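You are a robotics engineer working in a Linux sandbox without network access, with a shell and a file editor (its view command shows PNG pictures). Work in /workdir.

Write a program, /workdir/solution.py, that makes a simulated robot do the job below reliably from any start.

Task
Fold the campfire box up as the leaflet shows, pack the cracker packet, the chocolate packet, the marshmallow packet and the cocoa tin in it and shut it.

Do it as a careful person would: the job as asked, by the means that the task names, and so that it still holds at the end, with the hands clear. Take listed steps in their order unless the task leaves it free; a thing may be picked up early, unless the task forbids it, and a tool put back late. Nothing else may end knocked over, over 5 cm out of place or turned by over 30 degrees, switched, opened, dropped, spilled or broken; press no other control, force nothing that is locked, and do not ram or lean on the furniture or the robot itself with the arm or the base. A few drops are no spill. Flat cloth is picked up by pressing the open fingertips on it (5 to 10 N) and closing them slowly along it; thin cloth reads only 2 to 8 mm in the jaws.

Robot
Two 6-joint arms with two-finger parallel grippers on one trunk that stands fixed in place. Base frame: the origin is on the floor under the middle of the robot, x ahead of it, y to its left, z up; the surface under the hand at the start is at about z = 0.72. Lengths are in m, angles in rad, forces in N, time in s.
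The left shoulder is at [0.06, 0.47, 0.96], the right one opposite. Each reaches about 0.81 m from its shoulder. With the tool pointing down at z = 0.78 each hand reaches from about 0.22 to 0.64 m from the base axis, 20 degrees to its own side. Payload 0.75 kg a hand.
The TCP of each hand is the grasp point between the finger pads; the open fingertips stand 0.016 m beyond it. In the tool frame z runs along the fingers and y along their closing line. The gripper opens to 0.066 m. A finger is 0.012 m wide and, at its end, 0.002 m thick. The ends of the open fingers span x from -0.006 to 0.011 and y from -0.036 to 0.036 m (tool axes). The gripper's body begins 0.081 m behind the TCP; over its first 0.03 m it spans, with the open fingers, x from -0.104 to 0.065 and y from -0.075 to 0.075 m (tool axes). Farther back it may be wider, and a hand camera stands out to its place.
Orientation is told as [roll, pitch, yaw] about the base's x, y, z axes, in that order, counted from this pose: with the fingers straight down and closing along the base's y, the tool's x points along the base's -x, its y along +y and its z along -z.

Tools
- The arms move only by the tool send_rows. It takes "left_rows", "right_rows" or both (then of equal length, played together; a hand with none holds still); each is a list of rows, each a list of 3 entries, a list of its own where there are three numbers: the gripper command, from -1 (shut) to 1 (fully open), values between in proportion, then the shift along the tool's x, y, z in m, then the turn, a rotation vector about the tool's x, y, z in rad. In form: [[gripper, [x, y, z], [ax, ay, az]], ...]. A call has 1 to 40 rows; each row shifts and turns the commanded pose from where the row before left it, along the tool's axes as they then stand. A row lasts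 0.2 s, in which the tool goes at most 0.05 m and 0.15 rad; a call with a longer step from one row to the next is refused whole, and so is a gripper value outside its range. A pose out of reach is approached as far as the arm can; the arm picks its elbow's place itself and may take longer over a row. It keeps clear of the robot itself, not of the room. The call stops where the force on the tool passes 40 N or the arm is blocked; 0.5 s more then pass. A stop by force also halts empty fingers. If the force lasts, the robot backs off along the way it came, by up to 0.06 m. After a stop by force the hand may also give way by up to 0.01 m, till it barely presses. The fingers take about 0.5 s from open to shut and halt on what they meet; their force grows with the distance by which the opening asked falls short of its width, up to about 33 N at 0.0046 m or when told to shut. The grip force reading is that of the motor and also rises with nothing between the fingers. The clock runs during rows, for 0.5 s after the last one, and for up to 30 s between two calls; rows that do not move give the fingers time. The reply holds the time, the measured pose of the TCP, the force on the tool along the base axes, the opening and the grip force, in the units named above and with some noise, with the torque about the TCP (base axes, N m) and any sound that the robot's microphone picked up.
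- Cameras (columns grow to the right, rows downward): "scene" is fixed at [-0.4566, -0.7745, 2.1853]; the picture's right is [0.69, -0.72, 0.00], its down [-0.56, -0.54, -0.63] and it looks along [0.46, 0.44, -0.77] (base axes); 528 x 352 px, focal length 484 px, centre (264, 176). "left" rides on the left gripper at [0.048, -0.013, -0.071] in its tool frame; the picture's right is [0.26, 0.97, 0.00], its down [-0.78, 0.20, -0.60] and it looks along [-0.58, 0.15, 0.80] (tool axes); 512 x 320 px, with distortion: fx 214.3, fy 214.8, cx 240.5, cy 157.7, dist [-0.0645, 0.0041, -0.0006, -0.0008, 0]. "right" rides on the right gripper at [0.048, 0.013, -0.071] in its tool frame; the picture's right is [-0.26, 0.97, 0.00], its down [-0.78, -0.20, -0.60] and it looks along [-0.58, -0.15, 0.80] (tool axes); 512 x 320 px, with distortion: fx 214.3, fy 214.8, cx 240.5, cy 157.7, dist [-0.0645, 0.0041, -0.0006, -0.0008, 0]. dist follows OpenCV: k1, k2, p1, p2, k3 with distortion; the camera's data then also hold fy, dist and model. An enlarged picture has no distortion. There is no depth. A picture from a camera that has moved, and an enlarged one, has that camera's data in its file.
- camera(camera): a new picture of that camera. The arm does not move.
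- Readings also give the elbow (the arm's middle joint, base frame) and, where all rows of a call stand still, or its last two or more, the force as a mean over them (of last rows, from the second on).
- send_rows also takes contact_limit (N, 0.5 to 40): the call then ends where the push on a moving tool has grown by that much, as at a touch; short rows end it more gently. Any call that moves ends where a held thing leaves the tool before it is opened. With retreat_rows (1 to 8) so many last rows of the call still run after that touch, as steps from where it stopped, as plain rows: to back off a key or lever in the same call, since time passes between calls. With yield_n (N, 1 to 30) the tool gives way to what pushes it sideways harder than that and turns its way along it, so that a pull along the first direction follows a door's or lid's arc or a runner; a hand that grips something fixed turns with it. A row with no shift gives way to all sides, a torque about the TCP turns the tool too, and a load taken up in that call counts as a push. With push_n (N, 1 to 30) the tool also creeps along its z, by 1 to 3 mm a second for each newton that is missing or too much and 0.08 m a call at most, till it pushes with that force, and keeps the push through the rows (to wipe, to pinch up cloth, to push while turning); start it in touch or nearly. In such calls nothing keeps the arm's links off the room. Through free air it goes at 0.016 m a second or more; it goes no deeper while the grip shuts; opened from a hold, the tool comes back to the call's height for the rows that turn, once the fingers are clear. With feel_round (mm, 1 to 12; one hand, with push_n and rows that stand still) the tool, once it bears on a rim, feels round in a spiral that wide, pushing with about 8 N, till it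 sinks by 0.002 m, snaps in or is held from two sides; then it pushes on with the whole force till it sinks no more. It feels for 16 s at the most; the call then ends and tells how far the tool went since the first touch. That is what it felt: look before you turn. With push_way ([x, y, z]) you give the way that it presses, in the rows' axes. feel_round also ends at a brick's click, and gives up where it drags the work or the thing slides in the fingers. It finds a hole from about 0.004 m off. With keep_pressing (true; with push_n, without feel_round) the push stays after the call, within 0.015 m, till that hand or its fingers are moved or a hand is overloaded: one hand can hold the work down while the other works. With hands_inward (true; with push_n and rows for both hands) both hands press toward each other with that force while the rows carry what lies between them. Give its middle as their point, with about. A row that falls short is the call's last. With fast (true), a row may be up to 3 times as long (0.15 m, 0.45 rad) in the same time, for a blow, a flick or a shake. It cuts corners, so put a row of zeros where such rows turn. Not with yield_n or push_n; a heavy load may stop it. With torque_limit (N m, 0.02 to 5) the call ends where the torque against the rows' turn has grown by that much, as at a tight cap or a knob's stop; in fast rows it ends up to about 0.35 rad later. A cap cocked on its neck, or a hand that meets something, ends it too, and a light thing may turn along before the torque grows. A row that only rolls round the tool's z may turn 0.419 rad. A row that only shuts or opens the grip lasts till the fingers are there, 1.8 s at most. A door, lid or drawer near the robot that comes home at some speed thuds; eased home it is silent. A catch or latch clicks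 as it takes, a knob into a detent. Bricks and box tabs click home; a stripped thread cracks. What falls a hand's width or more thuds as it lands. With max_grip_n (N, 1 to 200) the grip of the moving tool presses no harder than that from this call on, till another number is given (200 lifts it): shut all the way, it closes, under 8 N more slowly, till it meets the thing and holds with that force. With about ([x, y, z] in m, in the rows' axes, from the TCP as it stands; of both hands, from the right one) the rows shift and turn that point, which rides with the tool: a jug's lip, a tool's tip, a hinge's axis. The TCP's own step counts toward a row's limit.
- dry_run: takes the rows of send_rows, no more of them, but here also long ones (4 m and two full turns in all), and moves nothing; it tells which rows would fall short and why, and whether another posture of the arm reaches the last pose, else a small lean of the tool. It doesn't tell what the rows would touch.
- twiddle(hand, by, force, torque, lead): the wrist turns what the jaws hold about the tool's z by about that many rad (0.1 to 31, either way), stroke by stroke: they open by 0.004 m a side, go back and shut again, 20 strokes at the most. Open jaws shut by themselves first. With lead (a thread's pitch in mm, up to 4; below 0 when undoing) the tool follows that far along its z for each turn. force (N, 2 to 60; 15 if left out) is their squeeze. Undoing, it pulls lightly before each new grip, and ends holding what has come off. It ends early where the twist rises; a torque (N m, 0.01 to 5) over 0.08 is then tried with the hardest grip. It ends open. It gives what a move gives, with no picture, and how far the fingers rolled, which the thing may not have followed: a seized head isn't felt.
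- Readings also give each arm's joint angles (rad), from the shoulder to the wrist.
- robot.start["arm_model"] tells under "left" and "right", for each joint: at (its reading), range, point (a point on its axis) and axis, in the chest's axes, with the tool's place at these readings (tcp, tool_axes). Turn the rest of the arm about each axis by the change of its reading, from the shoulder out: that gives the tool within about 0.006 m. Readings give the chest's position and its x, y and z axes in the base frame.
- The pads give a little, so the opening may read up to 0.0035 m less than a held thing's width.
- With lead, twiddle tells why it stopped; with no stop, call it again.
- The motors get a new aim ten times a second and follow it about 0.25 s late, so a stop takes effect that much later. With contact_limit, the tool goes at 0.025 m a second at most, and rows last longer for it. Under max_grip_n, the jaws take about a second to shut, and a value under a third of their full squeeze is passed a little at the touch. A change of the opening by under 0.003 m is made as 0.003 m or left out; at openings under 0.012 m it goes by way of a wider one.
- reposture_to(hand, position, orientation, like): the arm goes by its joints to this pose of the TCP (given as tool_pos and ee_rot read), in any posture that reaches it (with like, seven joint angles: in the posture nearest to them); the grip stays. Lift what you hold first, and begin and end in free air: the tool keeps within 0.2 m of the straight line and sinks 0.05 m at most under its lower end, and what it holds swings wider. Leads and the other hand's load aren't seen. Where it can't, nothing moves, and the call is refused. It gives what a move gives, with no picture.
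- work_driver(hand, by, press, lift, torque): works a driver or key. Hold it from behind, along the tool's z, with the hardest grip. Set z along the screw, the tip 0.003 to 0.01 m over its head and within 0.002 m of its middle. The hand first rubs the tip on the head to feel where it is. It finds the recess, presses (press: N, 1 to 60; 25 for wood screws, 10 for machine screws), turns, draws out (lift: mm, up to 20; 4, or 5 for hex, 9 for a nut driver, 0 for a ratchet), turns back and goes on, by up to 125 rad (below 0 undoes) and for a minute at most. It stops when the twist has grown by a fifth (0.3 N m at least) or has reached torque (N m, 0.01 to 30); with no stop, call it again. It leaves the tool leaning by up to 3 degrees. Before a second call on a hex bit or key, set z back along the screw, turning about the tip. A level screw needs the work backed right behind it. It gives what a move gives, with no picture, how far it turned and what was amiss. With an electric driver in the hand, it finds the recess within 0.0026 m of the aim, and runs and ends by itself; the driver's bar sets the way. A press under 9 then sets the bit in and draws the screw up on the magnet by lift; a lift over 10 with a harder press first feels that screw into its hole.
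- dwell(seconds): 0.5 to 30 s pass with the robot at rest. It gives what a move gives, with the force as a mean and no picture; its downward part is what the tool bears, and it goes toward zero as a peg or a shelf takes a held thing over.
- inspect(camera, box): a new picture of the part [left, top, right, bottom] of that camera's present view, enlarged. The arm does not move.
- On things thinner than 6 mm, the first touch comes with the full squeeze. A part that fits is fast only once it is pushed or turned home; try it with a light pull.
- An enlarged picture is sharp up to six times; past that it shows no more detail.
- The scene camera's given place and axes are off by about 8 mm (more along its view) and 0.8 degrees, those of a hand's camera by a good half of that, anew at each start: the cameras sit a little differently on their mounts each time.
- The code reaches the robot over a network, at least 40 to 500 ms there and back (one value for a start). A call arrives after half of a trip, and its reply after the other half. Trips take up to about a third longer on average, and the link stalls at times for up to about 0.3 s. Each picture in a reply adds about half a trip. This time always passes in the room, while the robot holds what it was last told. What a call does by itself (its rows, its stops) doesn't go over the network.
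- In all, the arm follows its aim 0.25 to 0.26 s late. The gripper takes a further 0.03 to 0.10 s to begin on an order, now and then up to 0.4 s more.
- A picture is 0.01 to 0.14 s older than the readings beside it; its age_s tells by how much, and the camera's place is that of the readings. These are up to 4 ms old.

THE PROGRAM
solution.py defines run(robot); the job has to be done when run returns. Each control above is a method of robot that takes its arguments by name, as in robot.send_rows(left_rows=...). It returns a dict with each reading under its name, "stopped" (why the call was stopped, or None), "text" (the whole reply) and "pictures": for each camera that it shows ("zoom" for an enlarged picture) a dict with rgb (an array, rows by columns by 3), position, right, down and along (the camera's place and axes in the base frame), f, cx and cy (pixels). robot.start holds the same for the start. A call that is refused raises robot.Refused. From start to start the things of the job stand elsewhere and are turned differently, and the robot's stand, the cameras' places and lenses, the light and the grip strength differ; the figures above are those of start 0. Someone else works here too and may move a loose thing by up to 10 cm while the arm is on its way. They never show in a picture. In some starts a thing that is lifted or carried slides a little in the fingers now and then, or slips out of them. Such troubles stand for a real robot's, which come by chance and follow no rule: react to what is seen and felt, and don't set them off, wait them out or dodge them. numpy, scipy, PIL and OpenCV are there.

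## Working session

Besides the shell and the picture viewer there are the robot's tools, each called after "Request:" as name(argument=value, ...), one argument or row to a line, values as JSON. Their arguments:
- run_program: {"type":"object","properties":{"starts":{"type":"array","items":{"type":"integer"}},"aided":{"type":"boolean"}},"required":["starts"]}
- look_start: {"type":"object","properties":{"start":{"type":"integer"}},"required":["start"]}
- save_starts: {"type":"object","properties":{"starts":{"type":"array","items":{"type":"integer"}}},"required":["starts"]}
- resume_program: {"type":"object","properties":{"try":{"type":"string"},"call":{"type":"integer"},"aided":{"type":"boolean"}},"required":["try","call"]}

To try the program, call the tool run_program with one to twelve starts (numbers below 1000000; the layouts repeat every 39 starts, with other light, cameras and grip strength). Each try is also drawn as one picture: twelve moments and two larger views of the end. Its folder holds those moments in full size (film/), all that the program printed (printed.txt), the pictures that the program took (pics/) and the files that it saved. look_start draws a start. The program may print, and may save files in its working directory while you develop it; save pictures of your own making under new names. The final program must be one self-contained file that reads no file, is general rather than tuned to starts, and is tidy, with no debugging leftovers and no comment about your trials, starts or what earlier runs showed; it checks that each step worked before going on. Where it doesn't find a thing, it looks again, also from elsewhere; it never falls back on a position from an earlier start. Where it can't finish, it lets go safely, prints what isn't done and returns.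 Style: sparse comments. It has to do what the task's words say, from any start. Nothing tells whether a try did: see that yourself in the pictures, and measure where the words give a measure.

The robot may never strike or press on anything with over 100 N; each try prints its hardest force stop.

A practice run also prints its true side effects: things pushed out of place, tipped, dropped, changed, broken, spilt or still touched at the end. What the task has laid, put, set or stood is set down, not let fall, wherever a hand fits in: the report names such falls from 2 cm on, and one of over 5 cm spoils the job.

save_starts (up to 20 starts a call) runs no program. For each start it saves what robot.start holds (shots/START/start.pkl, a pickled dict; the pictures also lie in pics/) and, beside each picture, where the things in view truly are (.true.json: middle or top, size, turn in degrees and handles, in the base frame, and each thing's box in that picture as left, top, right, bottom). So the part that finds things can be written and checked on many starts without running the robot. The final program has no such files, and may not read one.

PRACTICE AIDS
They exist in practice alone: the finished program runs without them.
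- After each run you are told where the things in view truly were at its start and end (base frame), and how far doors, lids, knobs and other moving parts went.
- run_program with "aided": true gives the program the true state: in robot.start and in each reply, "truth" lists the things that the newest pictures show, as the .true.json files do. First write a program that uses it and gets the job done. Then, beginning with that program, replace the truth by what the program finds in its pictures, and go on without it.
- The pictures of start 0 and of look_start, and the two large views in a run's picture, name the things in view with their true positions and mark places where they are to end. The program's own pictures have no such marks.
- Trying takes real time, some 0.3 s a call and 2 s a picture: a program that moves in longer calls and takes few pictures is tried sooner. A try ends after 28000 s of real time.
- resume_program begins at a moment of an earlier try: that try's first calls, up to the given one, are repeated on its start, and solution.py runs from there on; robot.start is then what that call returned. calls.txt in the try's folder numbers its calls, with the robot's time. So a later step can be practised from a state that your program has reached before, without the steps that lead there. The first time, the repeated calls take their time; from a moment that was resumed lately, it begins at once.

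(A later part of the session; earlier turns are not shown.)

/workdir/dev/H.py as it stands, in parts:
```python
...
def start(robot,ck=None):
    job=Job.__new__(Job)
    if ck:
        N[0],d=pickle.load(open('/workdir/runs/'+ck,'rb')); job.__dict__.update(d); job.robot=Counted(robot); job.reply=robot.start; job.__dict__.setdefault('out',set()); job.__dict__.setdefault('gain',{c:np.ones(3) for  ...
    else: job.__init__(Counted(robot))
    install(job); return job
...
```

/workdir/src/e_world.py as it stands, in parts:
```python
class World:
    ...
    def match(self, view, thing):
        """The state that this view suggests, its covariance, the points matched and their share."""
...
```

```bash
cd /workdir && cat src/k_pack.py; cat dev/H.py dev/build.py; cat dev/st
```

```text
# Each item's x and y in the box (mm), clear of where the wings come down, and the x at which it has most room to go in.
SLOTS = {'cracker packet': (-24.5, 35, -24.5), 'cocoa tin': (54, 36, 59),
         'chocolate packet': (30.5, -26, 30.5), 'marshmallow packet': (-46.5, -31, -52)}
SQUEEZE = 5


def placed(hold, place, height=0.0):
    return raised(carried(hold, np.zeros(3), place), height)


def holds(item, opening, square):
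    """Costs and tool poses on an item at the origin; square ones fit into the box with it."""
    free, x = not square, np.array([1.0, 0, 0])
    offsets = (0, 0.25 * item.length, -0.25 * item.length)[:3 if free and item.length > 0.08 else 1]
    for yaw, lean, roll, skew, along in product(
            range(0, 360, 30 if item.round else 90), range(-40, 41, 10) if free else (0, 7, -7, 14, -14, 21, -21),
            (0, 7, -7, 14, -14, 20, -20) if free and not item.round else (0,), (0, 15, -15) if free and not item.round else (0,), offsets):
        endwise = yaw % 180 > 0 and not item.round
        if endwise and (square or skew or item.length > 0.06):
            continue
        R = rz(rad(yaw + skew)) @ rv(x * rad(roll)) @ tilted(x, lean, -x)
        depth = min(0.011 + abs(cs(roll)[1]) * 0.02, item.height - 0.004 - abs(cs(roll)[1]) * opening / 2000 - abs(cs(lean)[1]) * 0.006)
        if depth > abs(cs(roll)[1]) * item.width / 2 + 0.003 and abs(roll) / 20 + abs(skew) / 30 < 1.25:
            tip = np.array([along, 0, TABLE + item.height - depth]) + R[:, 2] * [1, 1, 0] * 0.004
            cost = 0.001 * abs(lean) + 0.005 * abs(roll) + 0.003 * abs(skew) + 2 * abs(along) + 0.12 * endwise
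            yield cost, rad(yaw), (tip, R, jaws(opening))


class Packer(Folder):
    def __init__(self, robot):
        super().__init__(robot)
        self.stock = {}

    def plan_move(self, name, goals, lift, square):
        """The arm, the hold and the goal that suit each other best."""
        item, start, options = ITEMS[name], self.world[name], []
        floor = self.world.level[name]
        opening = min(66, 1000 * item.width + (8 if self.in_box(name) else 20))
        avoid = self.obstacles(name)
        for cost, yaw, hold in holds(item, opening, square):
            pick = placed(hold, start, floor)
            for arm in self.arms.values():
                if np.linalg.norm(pick[0] - HAND * pick[1][:, 2] - arm.kin.S) > 0.6:
                    continue
                for rank, goal in enumerate(goals):
                    turn = wrap(2 * (goal[2] - start[2] - yaw)) / 2
                    for turn in (turn, turn - np.pi * np.sign(turn)):
                        end = np.r_[goal[:2], start[2] + turn]
                        options.append((cost + 0.005 * abs(turn) + 0.003 * rank, arm, carry(hold, start, end, lift), (arm, hold, end)))

        def hindrance(choice):
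            path = list(carry(choice[1], start, choice[2], lift))
            return crowding(path[2 * self.in_box(name):3 if square else 6], avoid)

        return roomiest(options, hindrance, 0.5)

    def in_box(self, name):
        return self.world.angle('front') > 45 and np.abs(self.off_slot(name, (0, 0))[:2]).max() < 0.085

    def off_slot(self, name, slot):
        box, place = self.world['box'], self.world[name]
        turn = wrap(2 * (place[2] - box[2])) / 2 * (not ITEMS[name].round)
        return np.r_[(np.r_[place[:2], TABLE] - self.world.point(*slot[:2])) @ rz(box[2])[:, :2], turn]

    def refit(self, view, name, drift):
        spread = np.multiply((1, 1, 12 * (not ITEMS[name].round)), drift)
        return self.world.choose(view, name, [lambda: self.world.blur(name, spread)], 0.6)

    def pick(self, name, goals, lift, square):
        world, width = self.world, 1000 * ITEMS[name].width
        for _ in range(5):
            arm, hold, _ = self.plan_move(name, goals, lift, square)
            over = lambda by: raised(placed(hold, world[name], world.level[name]), by)
            self.alone(arm)
            self.travel(arm, *over(0.065), clear=lift + 0.005)
            view = self.look(arm)
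            if not (self.in_box(name) and self.refit(view, name, 0.004) or world.find(view, name)):
                self.locate(name)
                continue
            chosen, hold, goal = self.plan_move(name, goals, lift, square)
            here, there = arm.pose(), over(0.065)
            if chosen is not arm or np.linalg.norm(there[0] - here[0]) > 0.02:
                continue
            if np.linalg.norm(rotvec(here[1].T @ there[1])) > 0.3:
                self.travel(arm, *there, clear=lift + 0.005)
            self.go({arm: [over(0.055), over(0.03)]}, 0.012, max_grip_n=200)
            if not self.refit(self.look(arm), name, 0.003):
                continue
            with suppress(Stopped):
                self.trace({arm: [over(by) for by in (0.025, 0.017, 0.009, 0)]})
                self.grip(arm, 0, SQUEEZE)
                if width - 5 < arm.opening < min(width + 9, 64):
                    return arm, (*hold[:2], -1), goal
            self.release(arm)
        raise Failed(f'cannot take the {name}')

    def release(self, arm):
        with suppress(Slipped):
            self.grip(arm, arm.opening + 5.5)
        p, R = arm.pose()
        self.trace({arm: [(p + UP * by, R, None) for by in (0.01, 0.025, 0.06)]})

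    def move(self, name, goals, slot=None):
        """Carries an item to one of the goals, or to its slot in the box, and sets it down."""
        world = self.world
        lift = 0.068 if world.angle(SIDES[0]) > 45 else 0.04
        arm, hold, goal = self.pick(name, goals, lift, bool(slot))
        start, box, floor = world[name], world['box'], world.level[name]
        try:
            self.go({arm: [placed(hold, start, lift)]}, 0.012)
            self.go({arm: [placed(hold, place, lift) for place in np.linspace(start, goal, 7)]}, 0.03)
            if not slot:
                way, floor = [(goal, 0.01)], 0
            elif self.box_below(arm, ITEMS[name].solid.points * 1.1 @ rz(goal[2]).T + np.r_[goal[:2], TABLE + lift]):
                floor = CARD
                entry, goal = (np.r_[world.point(x, slot[1])[:2], goal[2] + world['box'][2] - box[2]] for x in slot[::-2])
                way = [(entry, height) for height in (0.063, 0.052, 0.038, 0.02, 0.006)] + [(goal, 0.003)]
            else:
                self.go({arm: [placed(hold, place, lift) for place in np.linspace(goal, start, 7)]}, 0.03)
                way, goal = [(start, 0.02), (start, 0.008)], start
            self.trace({arm: [placed(hold, place, floor + height) for place, height in way + [(goal, 0)]]}, 0.005, False)
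            world.guess(name, goal, [0.002, 0.002, 0.03 * (not ITEMS[name].round)])
            world.level[name] = floor
        except Failed as trouble:
            while not isinstance(trouble, Slipped) and arm.force[2] < 9 and arm.pose(arm.aim)[0][2] > hold[0][2] + 0.002:
                self.go({arm: [(arm.pose(arm.aim)[0] - UP * 0.005,)]})
            world.guess(name, np.r_[arm.pose()[0][:2], goal[2]], 0.02)
        self.release(arm)
        self.stock.pop(name, None)
        if self.in_box(name):
            self.box_below(arm)
        view = self.look(arm)
        if name not in self.take_stock(view) and not world.find(view, name):
            self.locate(name)

    def take_stock(self, view):
        """Notes how far off their slots the items lie that show in the box, and gives their names."""
        seen = [name for name in SLOTS if self.in_box(name) and self.refit(view, name, 0.003)]
        self.stock.update({name: self.off_slot(name, SLOTS[name]) for name in seen})
        return seen

    def box_below(self, arm, *held):
        view = self.look(arm)
        view.mask(held, self.world.camera(view))
        return self.world.follow(view, 0.003) or self.world.follow(self.overview(self.world.point(0, 75), 0.3), 0.003)

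    def clear_away(self, name, keep_off):
        """Moves an item to a free part of the table that the arms reach well, unless it lies in such a part."""
        world, item = self.world, ITEMS[name]
        others = cKDTree(self.obstacles(name)[:, :2])
        outline = lambda place: item.solid.points[::3, :2] @ rz(place[2])[:2, :2].T + place[:2]
        room = lambda place: min((tree.query(outline(place))[0] - margin).min() for tree, margin in keep_off)
        start, options = world[name], []
        if room(start) >= 0:
            return
        for x, y, yaw in product(np.arange(0.3, 0.57, 0.02), np.arange(0.4, 0.54, 0.015) * np.sign(start[1]), (0, 0.7, -0.7)):
            place = np.array([x, y, yaw])
            points = outline(place)
            if ((points > world.table[0] + 0.025) & (points < world.table[1] - 0.025)).all():
                spare = min(room(place), others.query(points)[0].min() - 0.04, 0)
                options.append((np.hypot(x - 0.42, abs(y) - 0.45) + 0.02 * abs(yaw) - 20 * spare, place))
        options.sort(key=lambda option: option[0])
        self.move(name, [next(place for _, place in options if place[2] == yaw) for yaw in (0, 0.7, -0.7)])

    def packed(self, name, slack=1):
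        off = self.stock.get(name, self.off_slot(name, SLOTS[name]))
        return (np.abs(off) < np.multiply((0.004, 0.007, 0.07), slack)).all()

    def pack(self, name, station):
        world, slot, slack = self.world, SLOTS[name], 1.6 if name in self.stock else 1
        for attempt in range(7):
            if self.packed(name, slack + 0.15 * attempt):
                return
            if attempt and not self.in_box(name):
                self.sighted(None)
                self.shift(station, 2)
            goal = np.r_[world.point(*slot[:2])[:2], world['box'][2]]
            try:
                self.plan_move(name, [goal], 0.068, True)
            except Failed:
                self.locate(name)
                self.clear_away(name, [(cKDTree([world[name][:2]]), 0.07)])
            self.move(name, [goal], slot)
        raise Failed(f'cannot pack the {name}')


def carry(hold, start, goal, lift):
    for t, height in ((0, 0), (0, lift), (0.33, lift), (0.67, lift), (1, lift), (1, 0)):
        yield placed(hold, start + t * (goal - start), height)
"""dev harness: loads src, logs every move and every view to out.txt"""
import sys,os,pickle,inspect,time,re
HIDE=None
sys.path.insert(0,'/workdir/dev')
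import S
from S import *
from vis import overlay
J=None
def truth(): return {t['name'].replace('campfire ',''):t for t in J.reply.get('truth',[])}
def angles():
    return ' '.join(sorted(f"{''.join(w[0] for w in t['name'].split()[2:])}={t['now']:.0f}" for t in J.reply.get('truth',[]) if abs(t.get('now',0))>0.5 and not (HIDE and re.search(HIDE,t['name']))))
def boxtxt():
    b=truth().get('box')
    if not b: return ''
    w=J.world['box']; e=rz(-w[2])[:2,:2]@(np.array(b['centre'][:2])-w[:2])*1000
    return 'b[%.0f %.0f %.0f%s]'%(*e,np.degrees(wrap(rad(b['yaw'])-w[2])),' t%.0f'%b['tilt'] if b['tilt'] else '')
def caller():
    fr=[f for f in inspect.stack(0)[2:] if f.function not in('go','_go','<listcomp>','<lambda>')]
    st=next((f.frame.f_locals[k] for f in fr for k in ('self','s') if isinstance(f.frame.f_locals.get(k),Stance)),None)
    return fr[0].function+(':'+fr[1].function if fr[0].function in('travel','see','measure') else ''),st
N=[0]; TR={}
def notes(): return [l[:110] for l in J.reply['text'].split('\n') if not l.startswith(('left_','right_','left joints','right joints','chest','clock','stops so'))]
def short(c): return c if isinstance(c,str) else ('l' if c[1]<0 else 'r')+''.join(w[0] for w in c[0].split())
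def install(job):
    global J
    J=job; sys.stdout=open('out.txt','w',buffering=1); os.makedirs('ov',exist_ok=True)
    go0,see0,match0=Rig.go,World.choose,World.match
    def _go(self,moves,*a,**k):
        err=None
        try: go0(self,moves,*a,**k)
        except Failed as e: err=e
        name,st=caller(); o='#%d %.0f %s'%(N[0],self.reply['clock'],name); B=rz(self.world['box'][2])
        f=lambda v,d=0:' '.join('%.*f'%(d,x) for x in v)
        for arm in moves:
            if st and st.arm is arm:
                _,out,ax=st.frame(); T=(arm.torque-np.cross(TIP*arm.pose()[1][:,2],arm.force))@ax
                o+=' %s A[%s] B[%s] o%.1f S%.0f F[%.0f %.0f %.0f] T%.2f'%(arm.name[0],f(st.finger(),1),f(st.finger(1)[:2],1),arm.opening,self.reply[arm.name+'_finger_force'],arm.force@out,arm.force@ax,arm.force[2],T)
            else:
                p=arm.pose()[0]; o+=' %s[%s] e[%s] F[%s] o%.0f'%(arm.name[0],f((p-self.world.point(0,0))@B*1000),f((p-arm.pose(arm.aim)[0])@B*1000,1),f(arm.force@B),arm.opening)
        note=[l[:110] for l in self.reply['text'].split('\n') if not l.startswith(('left_','right_','left joints','right joints','chest','clock','stops so'))]
        print(o,angles(),boxtxt(),'ERR %s'%err if err else '',note or '')
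        if err: raise err
    def _match(self,view,thing):
        r=match0(self,view,thing); k=r[2]*r[3]**2
        if k>=getattr(view,'bestk',-1): view.bestk=k; view.best=(r[2],r[3]); cv2.imwrite('ov/%03d_%s.png'%(view.no,thing.split()[0]),overlay(view)[...,::-1])
        return r
    def report(view,ok,extra=''):
        w=J.world; print('  VIEW %d %s %s n%d %.2f'%(view.no,view.hand or 'scene','ok' if ok else 'BAD',*getattr(view,'best',(0,0))),extra,'|',angles(),boxtxt())
    def _see(self,view,thing='box',*a,**k):
        view.bestk=-1; ok=see0(self,view,thing,*a,**k); t=truth().get(thing)
        if not ok and not os.path.exists('ov/%03d.pkl'%view.no):
            import copy; v=copy.copy(view); v.rgb=v.rgb.round().astype('u1'); pickle.dump((v,self,thing,TR),open('ov/%03d.pkl'%view.no,'wb'))
        report(view,ok,' '.join('%s=%.0f'%(short(c),self.angle(c)) for c in CREASES if abs(self.angle(c))>1.5) if thing=='box' else thing+(' err[%.0f %.0f %.0f]'%(*(self[thing][:2]-t['centre'][:2])*1000,np.degrees(wrap(2*(self[thing][2]-rad(t['yaw'])))/2)) if t else '')); return ok
    grip0=Rig.grip
    def _grip(self,arm,*a,**k):
        err=None
        try: grip0(self,arm,*a,**k)
        except Failed as e: err=e
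        name,st=caller()
        print('#%d grip'%N[0],('A[%.1f %.1f] B[%.1f %.1f] '%(*st.finger()[:2],*st.finger(1)[:2]) if st else '')+'o%.1f S%.0f Fz%.0f'%(arm.opening,self.reply[arm.name+'_finger_force'],arm.force[2]),angles(),boxtxt(),'ERR %s'%err if err else '',notes() or '')
        if err: raise err
    Rig.grip=_grip
    init0=View.__init__
    def _init(self,*a,**k): init0(self,*a,**k); self.no=N[0]
    Rig.go,World.choose,World.match,View.__init__=_go,_see,_match,_init
class Counted:
    def __init__(s,robot): s.r=robot; s.start=robot.start; s.Refused=robot.Refused
    def __getattr__(s,n):
        f=getattr(s.r,n)
        def g(**k):
            N[0]+=1; r=f(**k); TR.update({t['name']:t for t in r.get('truth',[])}); return r
        return g
def checkpoint(name):
    d={k:v for k,v in J.__dict__.items() if k not in('robot','reply')}
    pickle.dump((N[0],d),open('ck_%s.pkl'%name,'wb')); print('CHECKPOINT',name,N[0])
def start(robot,ck=None):
    job=Job.__new__(Job)
    if ck:
        N[0],d=pickle.load(open('/workdir/runs/'+ck,'rb')); job.__dict__.update(d); job.robot=Counted(robot); job.reply=robot.start; job.__dict__.setdefault('out',set()); job.__dict__.setdefault('gain',{c:np.ones(3) for c in (None,*HANDS)})
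    else: job.__init__(Counted(robot))
    install(job); return job
def guard(f):
    import traceback
    try: f()
    except Exception: traceback.print_exc(file=sys.stdout)
"""python dev/build.py final | dev [ck step]"""
import sys,glob
if sys.argv[1]=='final':
    parts=[''.join(l for l in open(f) if not l.rstrip().endswith('# dev')).strip('\n') for f in sorted(glob.glob('/workdir/src/[a-z]_*.py'))]
    out='\n\n\n'.join(parts)+'\n'
else:
    ck=sys.argv[2] if len(sys.argv)>2 else None; first=int(sys.argv[3]) if ck else 0; last=int(sys.argv[4]) if len(sys.argv)>4 else 8
    out=f'''import sys,os; sys.path.insert(0,'/workdir/dev')
import H
from H import *
def run(robot):
    resumed=robot.start['clock']>1
    j=start(robot,{ck!r} if resumed else None); guard(lambda:job(j,list(STEPS.values())[{first}*resumed:{last}]))
def job(j,steps):
    for step in steps:
        trouble=j.attempt(step)
        if trouble: print('NOTE GAVE UP',step.__name__,trouble); return
        checkpoint(step.__name__); print('NOTE real',time.strftime('%H:%M:%S'),'clock',round(j.reply['clock']))
'''
open('/workdir/solution.py','w').write(out)
#!/bin/bash
for d in runs/$1_*; do echo -n "${d#runs/}: "; grep -E "NOTE (trouble|GAVE)|CHECKPOINT|Error" $d/out.txt | sed -E 's/CHECKPOINT //; s/NOTE //' | cut -c1-110 | tr '\n' ';'; echo; done
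```

```bash
cd /workdir && cat > dev/fl <<'EOF'
#!/bin/bash
# dev/fl RUN_startS first last : filtered log lines by call number
awk -v a=$2 -v b=$3 '{ if (match($0,/^#[0-9]+/)) n=substr($0,2,RLENGTH-1)+0; if (n>=a && n<=b) print }' runs/$1/out.txt | sed -E 's/ e\[[^]]*\]//g; s/ (lbe|rbe|lfe|rfe|fw|iw|wt|front|top|inner|lw|rw|lf|llw|rlw)=[-0-9]+//g' | cut -c1-${4:-170}
EOF
chmod +x dev/fl; dev/st 083; grep -n "out of reach" runs/083_start24/out.txt | head -3; ls runs/083_start24; grep -n -i "reach" runs/083_start24/calls.txt | head -3
```

```text
083_start0: survey 37;make_room 91;raise_sides 499;tuck_ears 550;lock_front 656;crease_lid 1113;fill 1245;shut 1320;
083_start10: survey 37;make_room 100;raise_sides 492;tuck_ears 545;lock_front 702;crease_lid 1059;trouble fill Failed('no pose within reach');trouble fill Failed('cannot take the cracker packet');trouble fill Failed('cannot take the cracker packet');trouble fill Failed('cannot take the cracker packet');GAVE UP fill cannot take the cracker packet;
083_start11: survey 37;make_room 112;raise_sides 543;tuck_ears 594;trouble lock_front Failed('the box has moved');trouble lock_front Failed('the tabs do not click home');trouble lock_front Failed('the tabs do not click home');trouble lock_front Failed('the tabs do not click home');GAVE UP lock_front the tabs do not click home;
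083_start17: survey 37;make_room 94;raise_sides 456;tuck_ears 507;lock_front 613;crease_lid 988;fill 1127;shut 1202;
083_start2: survey 37;make_room 74;trouble raise_sides Failed("cannot fold ('side', 1)");raise_sides 638;tuck_ears 689;lock_front 814;crease_lid 1166;fill 1296;shut 1371;
083_start21: survey 37;make_room 92;raise_sides 520;tuck_ears 571;lock_front 688;crease_lid 1029;trouble fill Failed('cannot take the cracker packet');trouble fill Failed('cannot take the cracker packet');fill 1258;shut 1333;
083_start22: survey 48;make_room 105;raise_sides 478;tuck_ears 529;lock_front 662;crease_lid 1158;fill 1308;shut 1383;
083_start23: survey 37;make_room 55;trouble raise_sides Failed("cannot fold ('side', -1)");trouble raise_sides Failed("cannot fold ('side', 1)");raise_sides 934;tuck_ears 985;lock_front 1102;crease_lid 1482;fill 1610;trouble shut Failed('the lid does not stay shut');trouble shut Failed('the lid does not stay shut');trouble shut Failed('the lid does not stay shut');trouble shut Failed('the lid does not stay shut');GAVE UP shut the lid does not stay shut;
083_start24: survey 37;make_room 55;trouble raise_sides Failed("cannot fold ('side', 1)");trouble raise_sides Failed("cannot fold ('side', 1)");raise_sides 835;tuck_ears 886;lock_front 996;crease_lid 1292;fill 1452;shut 1527;
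083_start25: survey 37;make_room 64;raise_sides 393;tuck_ears 444;lock_front 564;crease_lid 830;fill 951;shut 1026;
083_start4: survey 37;make_room 73;raise_sides 766;tuck_ears 817;lock_front 937;crease_lid 1240;fill 1348;shut 1423;
083_start8: survey 37;make_room 73;raise_sides 600;tuck_ears 651;lock_front 786;crease_lid 1423;fill 1557;shut 1632;
344:#338 grip A[-12.9 5.1] B[32.8 20.9] o48.3 S0 Fz-0 lfe=-27 ls=91 rs=35 b[1 5 -1] ERR out of reach ["right hand out of reach, approached as far as the arm can: row 1 (row 1: the arm can't take that pose from thi"]
374:#369 grip A[-8.9 4.9] B[34.8 19.8] o46.2 S1 Fz1 lfe=-27 ls=90 rs=35 b[3 6 -0] ERR out of reach ["right hand out of reach, approached as far as the arm can: row 1 (row 1: the arm can't take that pose from thi"]
407:#403 grip A[-14.6 4.9] B[32.3 21.2] o49.7 S0 Fz0 lfe=-27 ls=90 rs=36 b[1 6 -0] ERR out of reach ["right hand out of reach, approached as far as the arm can: row 1 (row 1: the arm can't take that pose from thi"]
calls.txt
ck_crease_lid.pkl
ck_fill.pkl
ck_lock_front.pkl
ck_make_room.pkl
ck_raise_sides.pkl
ck_shut.pkl
ck_survey.pkl
ck_tuck_ears.pkl
film
film.png
out.txt
ov
pics
printed.txt
solution.py
```

```bash
cd /workdir && dev/fl 083_start24 322 342 200; sed -n '336,340p' runs/083_start24/calls.txt | cut -c1-300; grep -c "out of reach" runs/08[0-3]*/out.txt | grep -v ':0'
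```

```text
#322 722 seat r A[-16.5 32.4 -0.4] B[49.3 31.9] o65.8 S0 F[-2 2 2] T-0.14 ls=92 rs=29 b[11 4 0]  
#323 724 seat r A[-13.6 8.9 0.1] B[52.1 9.0] o65.8 S0 F[-5 5 4] T-0.01 ls=92 rs=29 b[11 4 0]  
#324 725 seat r A[-15.6 3.8 0.0] B[50.2 3.8] o65.8 S0 F[1 0 10] T-0.35 ls=92 rs=29 b[11 4 0]  
#325 727 seat r A[-15.6 3.5 0.1] B[49.9 3.5] o65.5 S0 F[-2 3 20] T-0.45 ls=92 rs=29 b[11 4 0]  
#326 728 move r A[-15.6 3.5 0.1] B[49.5 3.7] o65.1 S0 F[12 -8 15] T-0.87 ls=92 rs=29 b[11 4 0]  
#327 grip A[-15.6 3.4] B[43.2 3.6] o58.8 S0 Fz18 ls=92 rs=29 b[11 4 0]  
#328 730 move r A[-15.6 3.5 0.3] B[42.8 3.8] o58.4 S0 F[10 -7 19] T-0.89 ls=92 rs=29 b[11 4 0]  
#329 grip A[-15.8 3.5] B[41.6 3.7] o57.4 S6 Fz20 ls=92 rs=29 b[11 4 0]  
#330 737 move r A[-15.8 3.5 0.2] B[41.6 3.7] o57.4 S6 F[-4 3 20] T-0.26 ls=92 rs=29 b[11 4 0]  
#331 grip A[-15.8 3.5] B[41.6 3.6] o57.4 S6 Fz20 ls=92 rs=29 b[11 4 0]  
#332 744 move r A[-15.8 3.5 0.2] B[41.6 3.6] o57.4 S6 F[2 -1 20] T-0.52 ls=92 rs=29 b[11 4 0]  
#333 grip A[-15.8 3.5] B[41.6 3.6] o57.4 S6 Fz18 ls=92 rs=29 b[11 4 0]  
#334 748 move r A[-15.9 3.7 10.0] B[38.2 13.2] o54.9 S8 F[4 -4 20] T-0.87 ls=92 rs=43 b[11 4 0]  
#335 grip A[-15.8 3.7] B[38.2 13.4] o54.9 S8 Fz21 ls=92 rs=43 b[11 4 0]  
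#336 756 move r A[-14.8 3.9 18.9] B[34.2 20.7] o51.8 S6 F[3 -1 19] T-0.79 ls=92 rs=55 b[11 4 0]  
#337 757 move r A[-14.6 3.9 19.1] B[33.9 20.7] o51.4 S5 F[7 -5 17] T-0.74 ls=92 rs=55 b[11 4 0]  
#338 grip A[-12.9 5.1] B[32.8 20.9] o48.3 S0 Fz-0 ls=91 rs=35 b[1 5 -1] ERR out of reach ["right hand out of reach, approached as far as the arm can: row 1 (row 1: the arm can't take that pose from th
#339 761 withdraw r[79 -38 46] F[6 6 -4] o66 ls=91 rs=29 b[-13 4 -4]  
#340 762 travel:fold r[79 -37 66] F[0 -0 -5] o66 ls=91 rs=29 b[-13 4 -4]  
#342 766 travel:fold r[107 -32 61] F[1 0 2] o66 ls=91 rs=29 b[-13 4 -4]  
  VIEW 343 right ok n82 0.99 ls=97 rs=27 | ls=91 rs=29 b[12 0 0]
336 755.6 s send_rows
337 756.8 s send_rows
338 759.1 s send_rows
339 761.0 s send_rows
340 762.1 s send_rows
runs/081_start1/out.txt:1
runs/082_start12/out.txt:3
runs/082_start27/out.txt:1
runs/082_start3/out.txt:5
runs/083_start0/out.txt:1
runs/083_start21/out.txt:1
runs/083_start22/out.txt:1
runs/083_start24/out.txt:12
```

```bash
cd /workdir && for d in 081_start1 082_start12 082_start27 082_start3 083_start0 083_start21 083_start22 083_start24; do echo == $d; grep -B1 "out of reach" runs/$d/out.txt | grep -v '^--' | sed -E 's/ e\[[^]]*\]//g; s/ (lbe|rbe|lfe|rfe|fw|iw|wt|front|top|inner|lw|rw|lf|llw|rlw)=[-0-9]+//g; s/hand out of reach, approached as far as the arm can//' | cut -c1-190 | head -8; done
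```

```text
== 081_start1
#130 265 move l A[-18.6 2.6 9.5] B[26.0 10.1] o45.2 S1 F[-0 4 18] T-0.62 rs=64 b[3 -0 0]  
#131 grip A[-20.9 2.9] B[32.1 11.8] o53.8 S0 Fz1 rs=52 b[2 -1 0] ERR out of reach ["left : row 1 (row 1: the arm can't take that pose from this"]
== 082_start12
#144 314 move l A[-16.8 1.9 9.5] B[32.9 10.2] o50.4 S5 F[4 6 17] T-0.71 rs=54 b[7 -3 1]  
#145 grip A[-15.9 2.3] B[35.8 11.2] o52.5 S0 Fz1 rs=48 b[6 -3 1] ERR out of reach ["left : row 1 (row 1: the arm can't take that pose from this"]
#162 342 move l A[-16.6 1.9 9.5] B[36.3 10.8] o53.6 S8 F[6 8 17] T-0.67 rs=47 b[7 0 0]  
#163 grip A[-14.9 2.2] B[37.1 11.0] o52.8 S0 Fz-1 rs=34 b[-0 1 0] ERR out of reach ["left : row 1 (row 1: the arm can't take that pose from this"]
#1412 2767 move l A[-21.9 2.4 19.7] B[11.9 14.5] o36.0 S0 F[-4 -1 18] T-0.13 ls=90 rs=89 b[12 -0 -0]  
#1413 grip A[-24.5 2.8] B[19.2 18.7] o46.5 S0 Fz3 ls=90 rs=89 b[11 -0 -0] ERR out of reach ["left : row 1 (row 1: the arm can't take that pose from this"]
== 082_start27
#698 1591 move r A[-20.3 4.0 18.6] B[21.7 18.2] o44.4 S0 F[-3 0 20] T-0.56 ls=90 rs=90 b[-10 8 -0]  
#699 grip A[-21.2 4.3] B[25.2 20.0] o49.0 S1 Fz2 ls=90 rs=90 b[-9 8 -0] ERR out of reach ["right : row 1 (row 1: the arm can't take that pose from thi"]
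== 082_start3
#210 410 move r A[-15.4 3.9 18.1] B[32.7 19.6] o50.6 S6 F[2 -10 20] T-0.61 rs=57 b[2 7 1]  
#211 grip A[-13.7 4.6] B[35.1 20.3] o51.3 S0 Fz1 rs=34 b[-7 7 1] ERR out of reach ["right : row 1 (row 1: the arm can't take that pose from thi"]
#238 474 move r A[-20.9 4.3 17.8] B[30.9 21.0] o54.5 S5 F[2 -11 21] T-0.69 rs=60 b[2 6 1]  
#239 grip A[-18.4 6.2] B[34.1 23.0] o55.2 S0 Fz-0 rs=32 b[-8 5 -0] ERR out of reach ["right : row 1 (row 1: the arm can't take that pose from thi"]
#254 500 move r A[-16.3 4.1 9.0] B[38.0 12.6] o55.0 S7 F[0 -0 19] T-0.48 rs=46 b[3 7 -0]  
#255 grip A[-14.1 4.5] B[38.8 12.6] o53.6 S0 Fz-0 rs=31 b[-5 6 -0] ERR out of reach ["right : row 1 (row 1: the arm can't take that pose from thi"]
#270 525 move r A[-17.9 3.9 9.2] B[37.3 12.8] o55.9 S7 F[2 -3 19] T-0.62 rs=47 b[3 5 -0]  
#271 grip A[-16.4 4.3] B[39.6 13.2] o56.8 S1 Fz0 rs=39 b[1 6 -0] ERR out of reach ["right : row 1 (row 1: the arm can't take that pose from thi"]
== 083_start0
#294 567 move r A[-15.4 4.2 9.6] B[36.7 13.0] o52.8 S7 F[6 -3 17] T-0.76 ls=88 rs=46 b[2 2 -1]  
#295 grip A[-15.1 4.4] B[36.4 13.1] o52.2 S0 Fz0 ls=88 rs=30 b[-6 3 -2] ERR out of reach ["right : row 1 (row 1: the arm can't take that pose from thi"]
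== 083_start21
NOTE trouble fill Failed('cannot take the cracker packet')
#1114 grip o66.0 S0 Fz-1 ls=90 rs=89 b[5 0 -0] ERR out of reach ["left : row 1 (row 1: the arm can't take that pose from this"]
== 083_start22
#1088 2115 move l A[-19.6 3.6 19.1] B[27.9 20.0] o50.2 S8 F[6 3 17] T-0.67 ls=90 rs=90 b[3 3 0]  
#1089 grip A[-16.5 5.4] B[29.0 21.5] o48.2 S0 Fz1 ls=90 rs=90 b[-1 2 1] ERR out of reach ["left : row 1 (row 1: the arm can't take that pose from this"]
== 083_start24
#337 757 move r A[-14.6 3.9 19.1] B[33.9 20.7] o51.4 S5 F[7 -5 17] T-0.74 ls=92 rs=55 b[11 4 0]  
#338 grip A[-12.9 5.1] B[32.8 20.9] o48.3 S0 Fz-0 ls=91 rs=35 b[1 5 -1] ERR out of reach ["right : row 1 (row 1: the arm can't take that pose from thi"]
#368 812 move r A[-11.1 3.9 18.8] B[35.9 20.0] o49.7 S8 F[7 -5 17] T-0.82 ls=90 rs=53 b[12 5 1]  
#369 grip A[-8.9 4.9] B[34.8 19.8] o46.2 S1 Fz1 ls=90 rs=35 b[3 6 -0] ERR out of reach ["right : row 1 (row 1: the arm can't take that pose from thi"]
#402 878 move r A[-16.4 4.0 19.0] B[33.5 21.2] o52.8 S6 F[7 -6 17] T-0.67 ls=90 rs=56 b[11 5 1]  
#403 grip A[-14.6 4.9] B[32.3 21.2] o49.7 S0 Fz0 ls=90 rs=36 b[1 6 -0] ERR out of reach ["right : row 1 (row 1: the arm can't take that pose from thi"]
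#432 936 move r A[-13.7 3.7 18.9] B[34.9 20.4] o51.4 S6 F[8 -6 17] T-0.68 ls=90 rs=55 b[12 6 0]  
#433 grip A[-11.7 5.0] B[33.6 20.6] o47.9 S0 Fz-1 ls=90 rs=35 b[3 7 -1] ERR out of reach ["right : row 1 (row 1: the arm can't take that pose from thi"]
```

```bash
cd /workdir && cat > solution.py <<'EOF'
def run(robot):
    print(robot.start['text'])
    z=[0,0,0]
    g=44.4/33-1
    for rows in ([[g,z,z]], [[g,[0,0,-0.001],z]], [[g,[0,0,-0.005],z]], [[g,[0,0,0.005],z]],[[g,[0.005,0,0],z]],[[g,[-0.005,0,0],z]],[[g,[0,0.005,0],z]],[[g,[0,-0.005,0],z]]):
        try: print(rows, robot.dry_run(right_rows=rows)['text'][:400])
        except Exception as e: print('E',e)
    print(robot.send_rows(right_rows=[[g,z,z]],max_grip_n=9)['text'])
EOF
```

```text
(no output)
```

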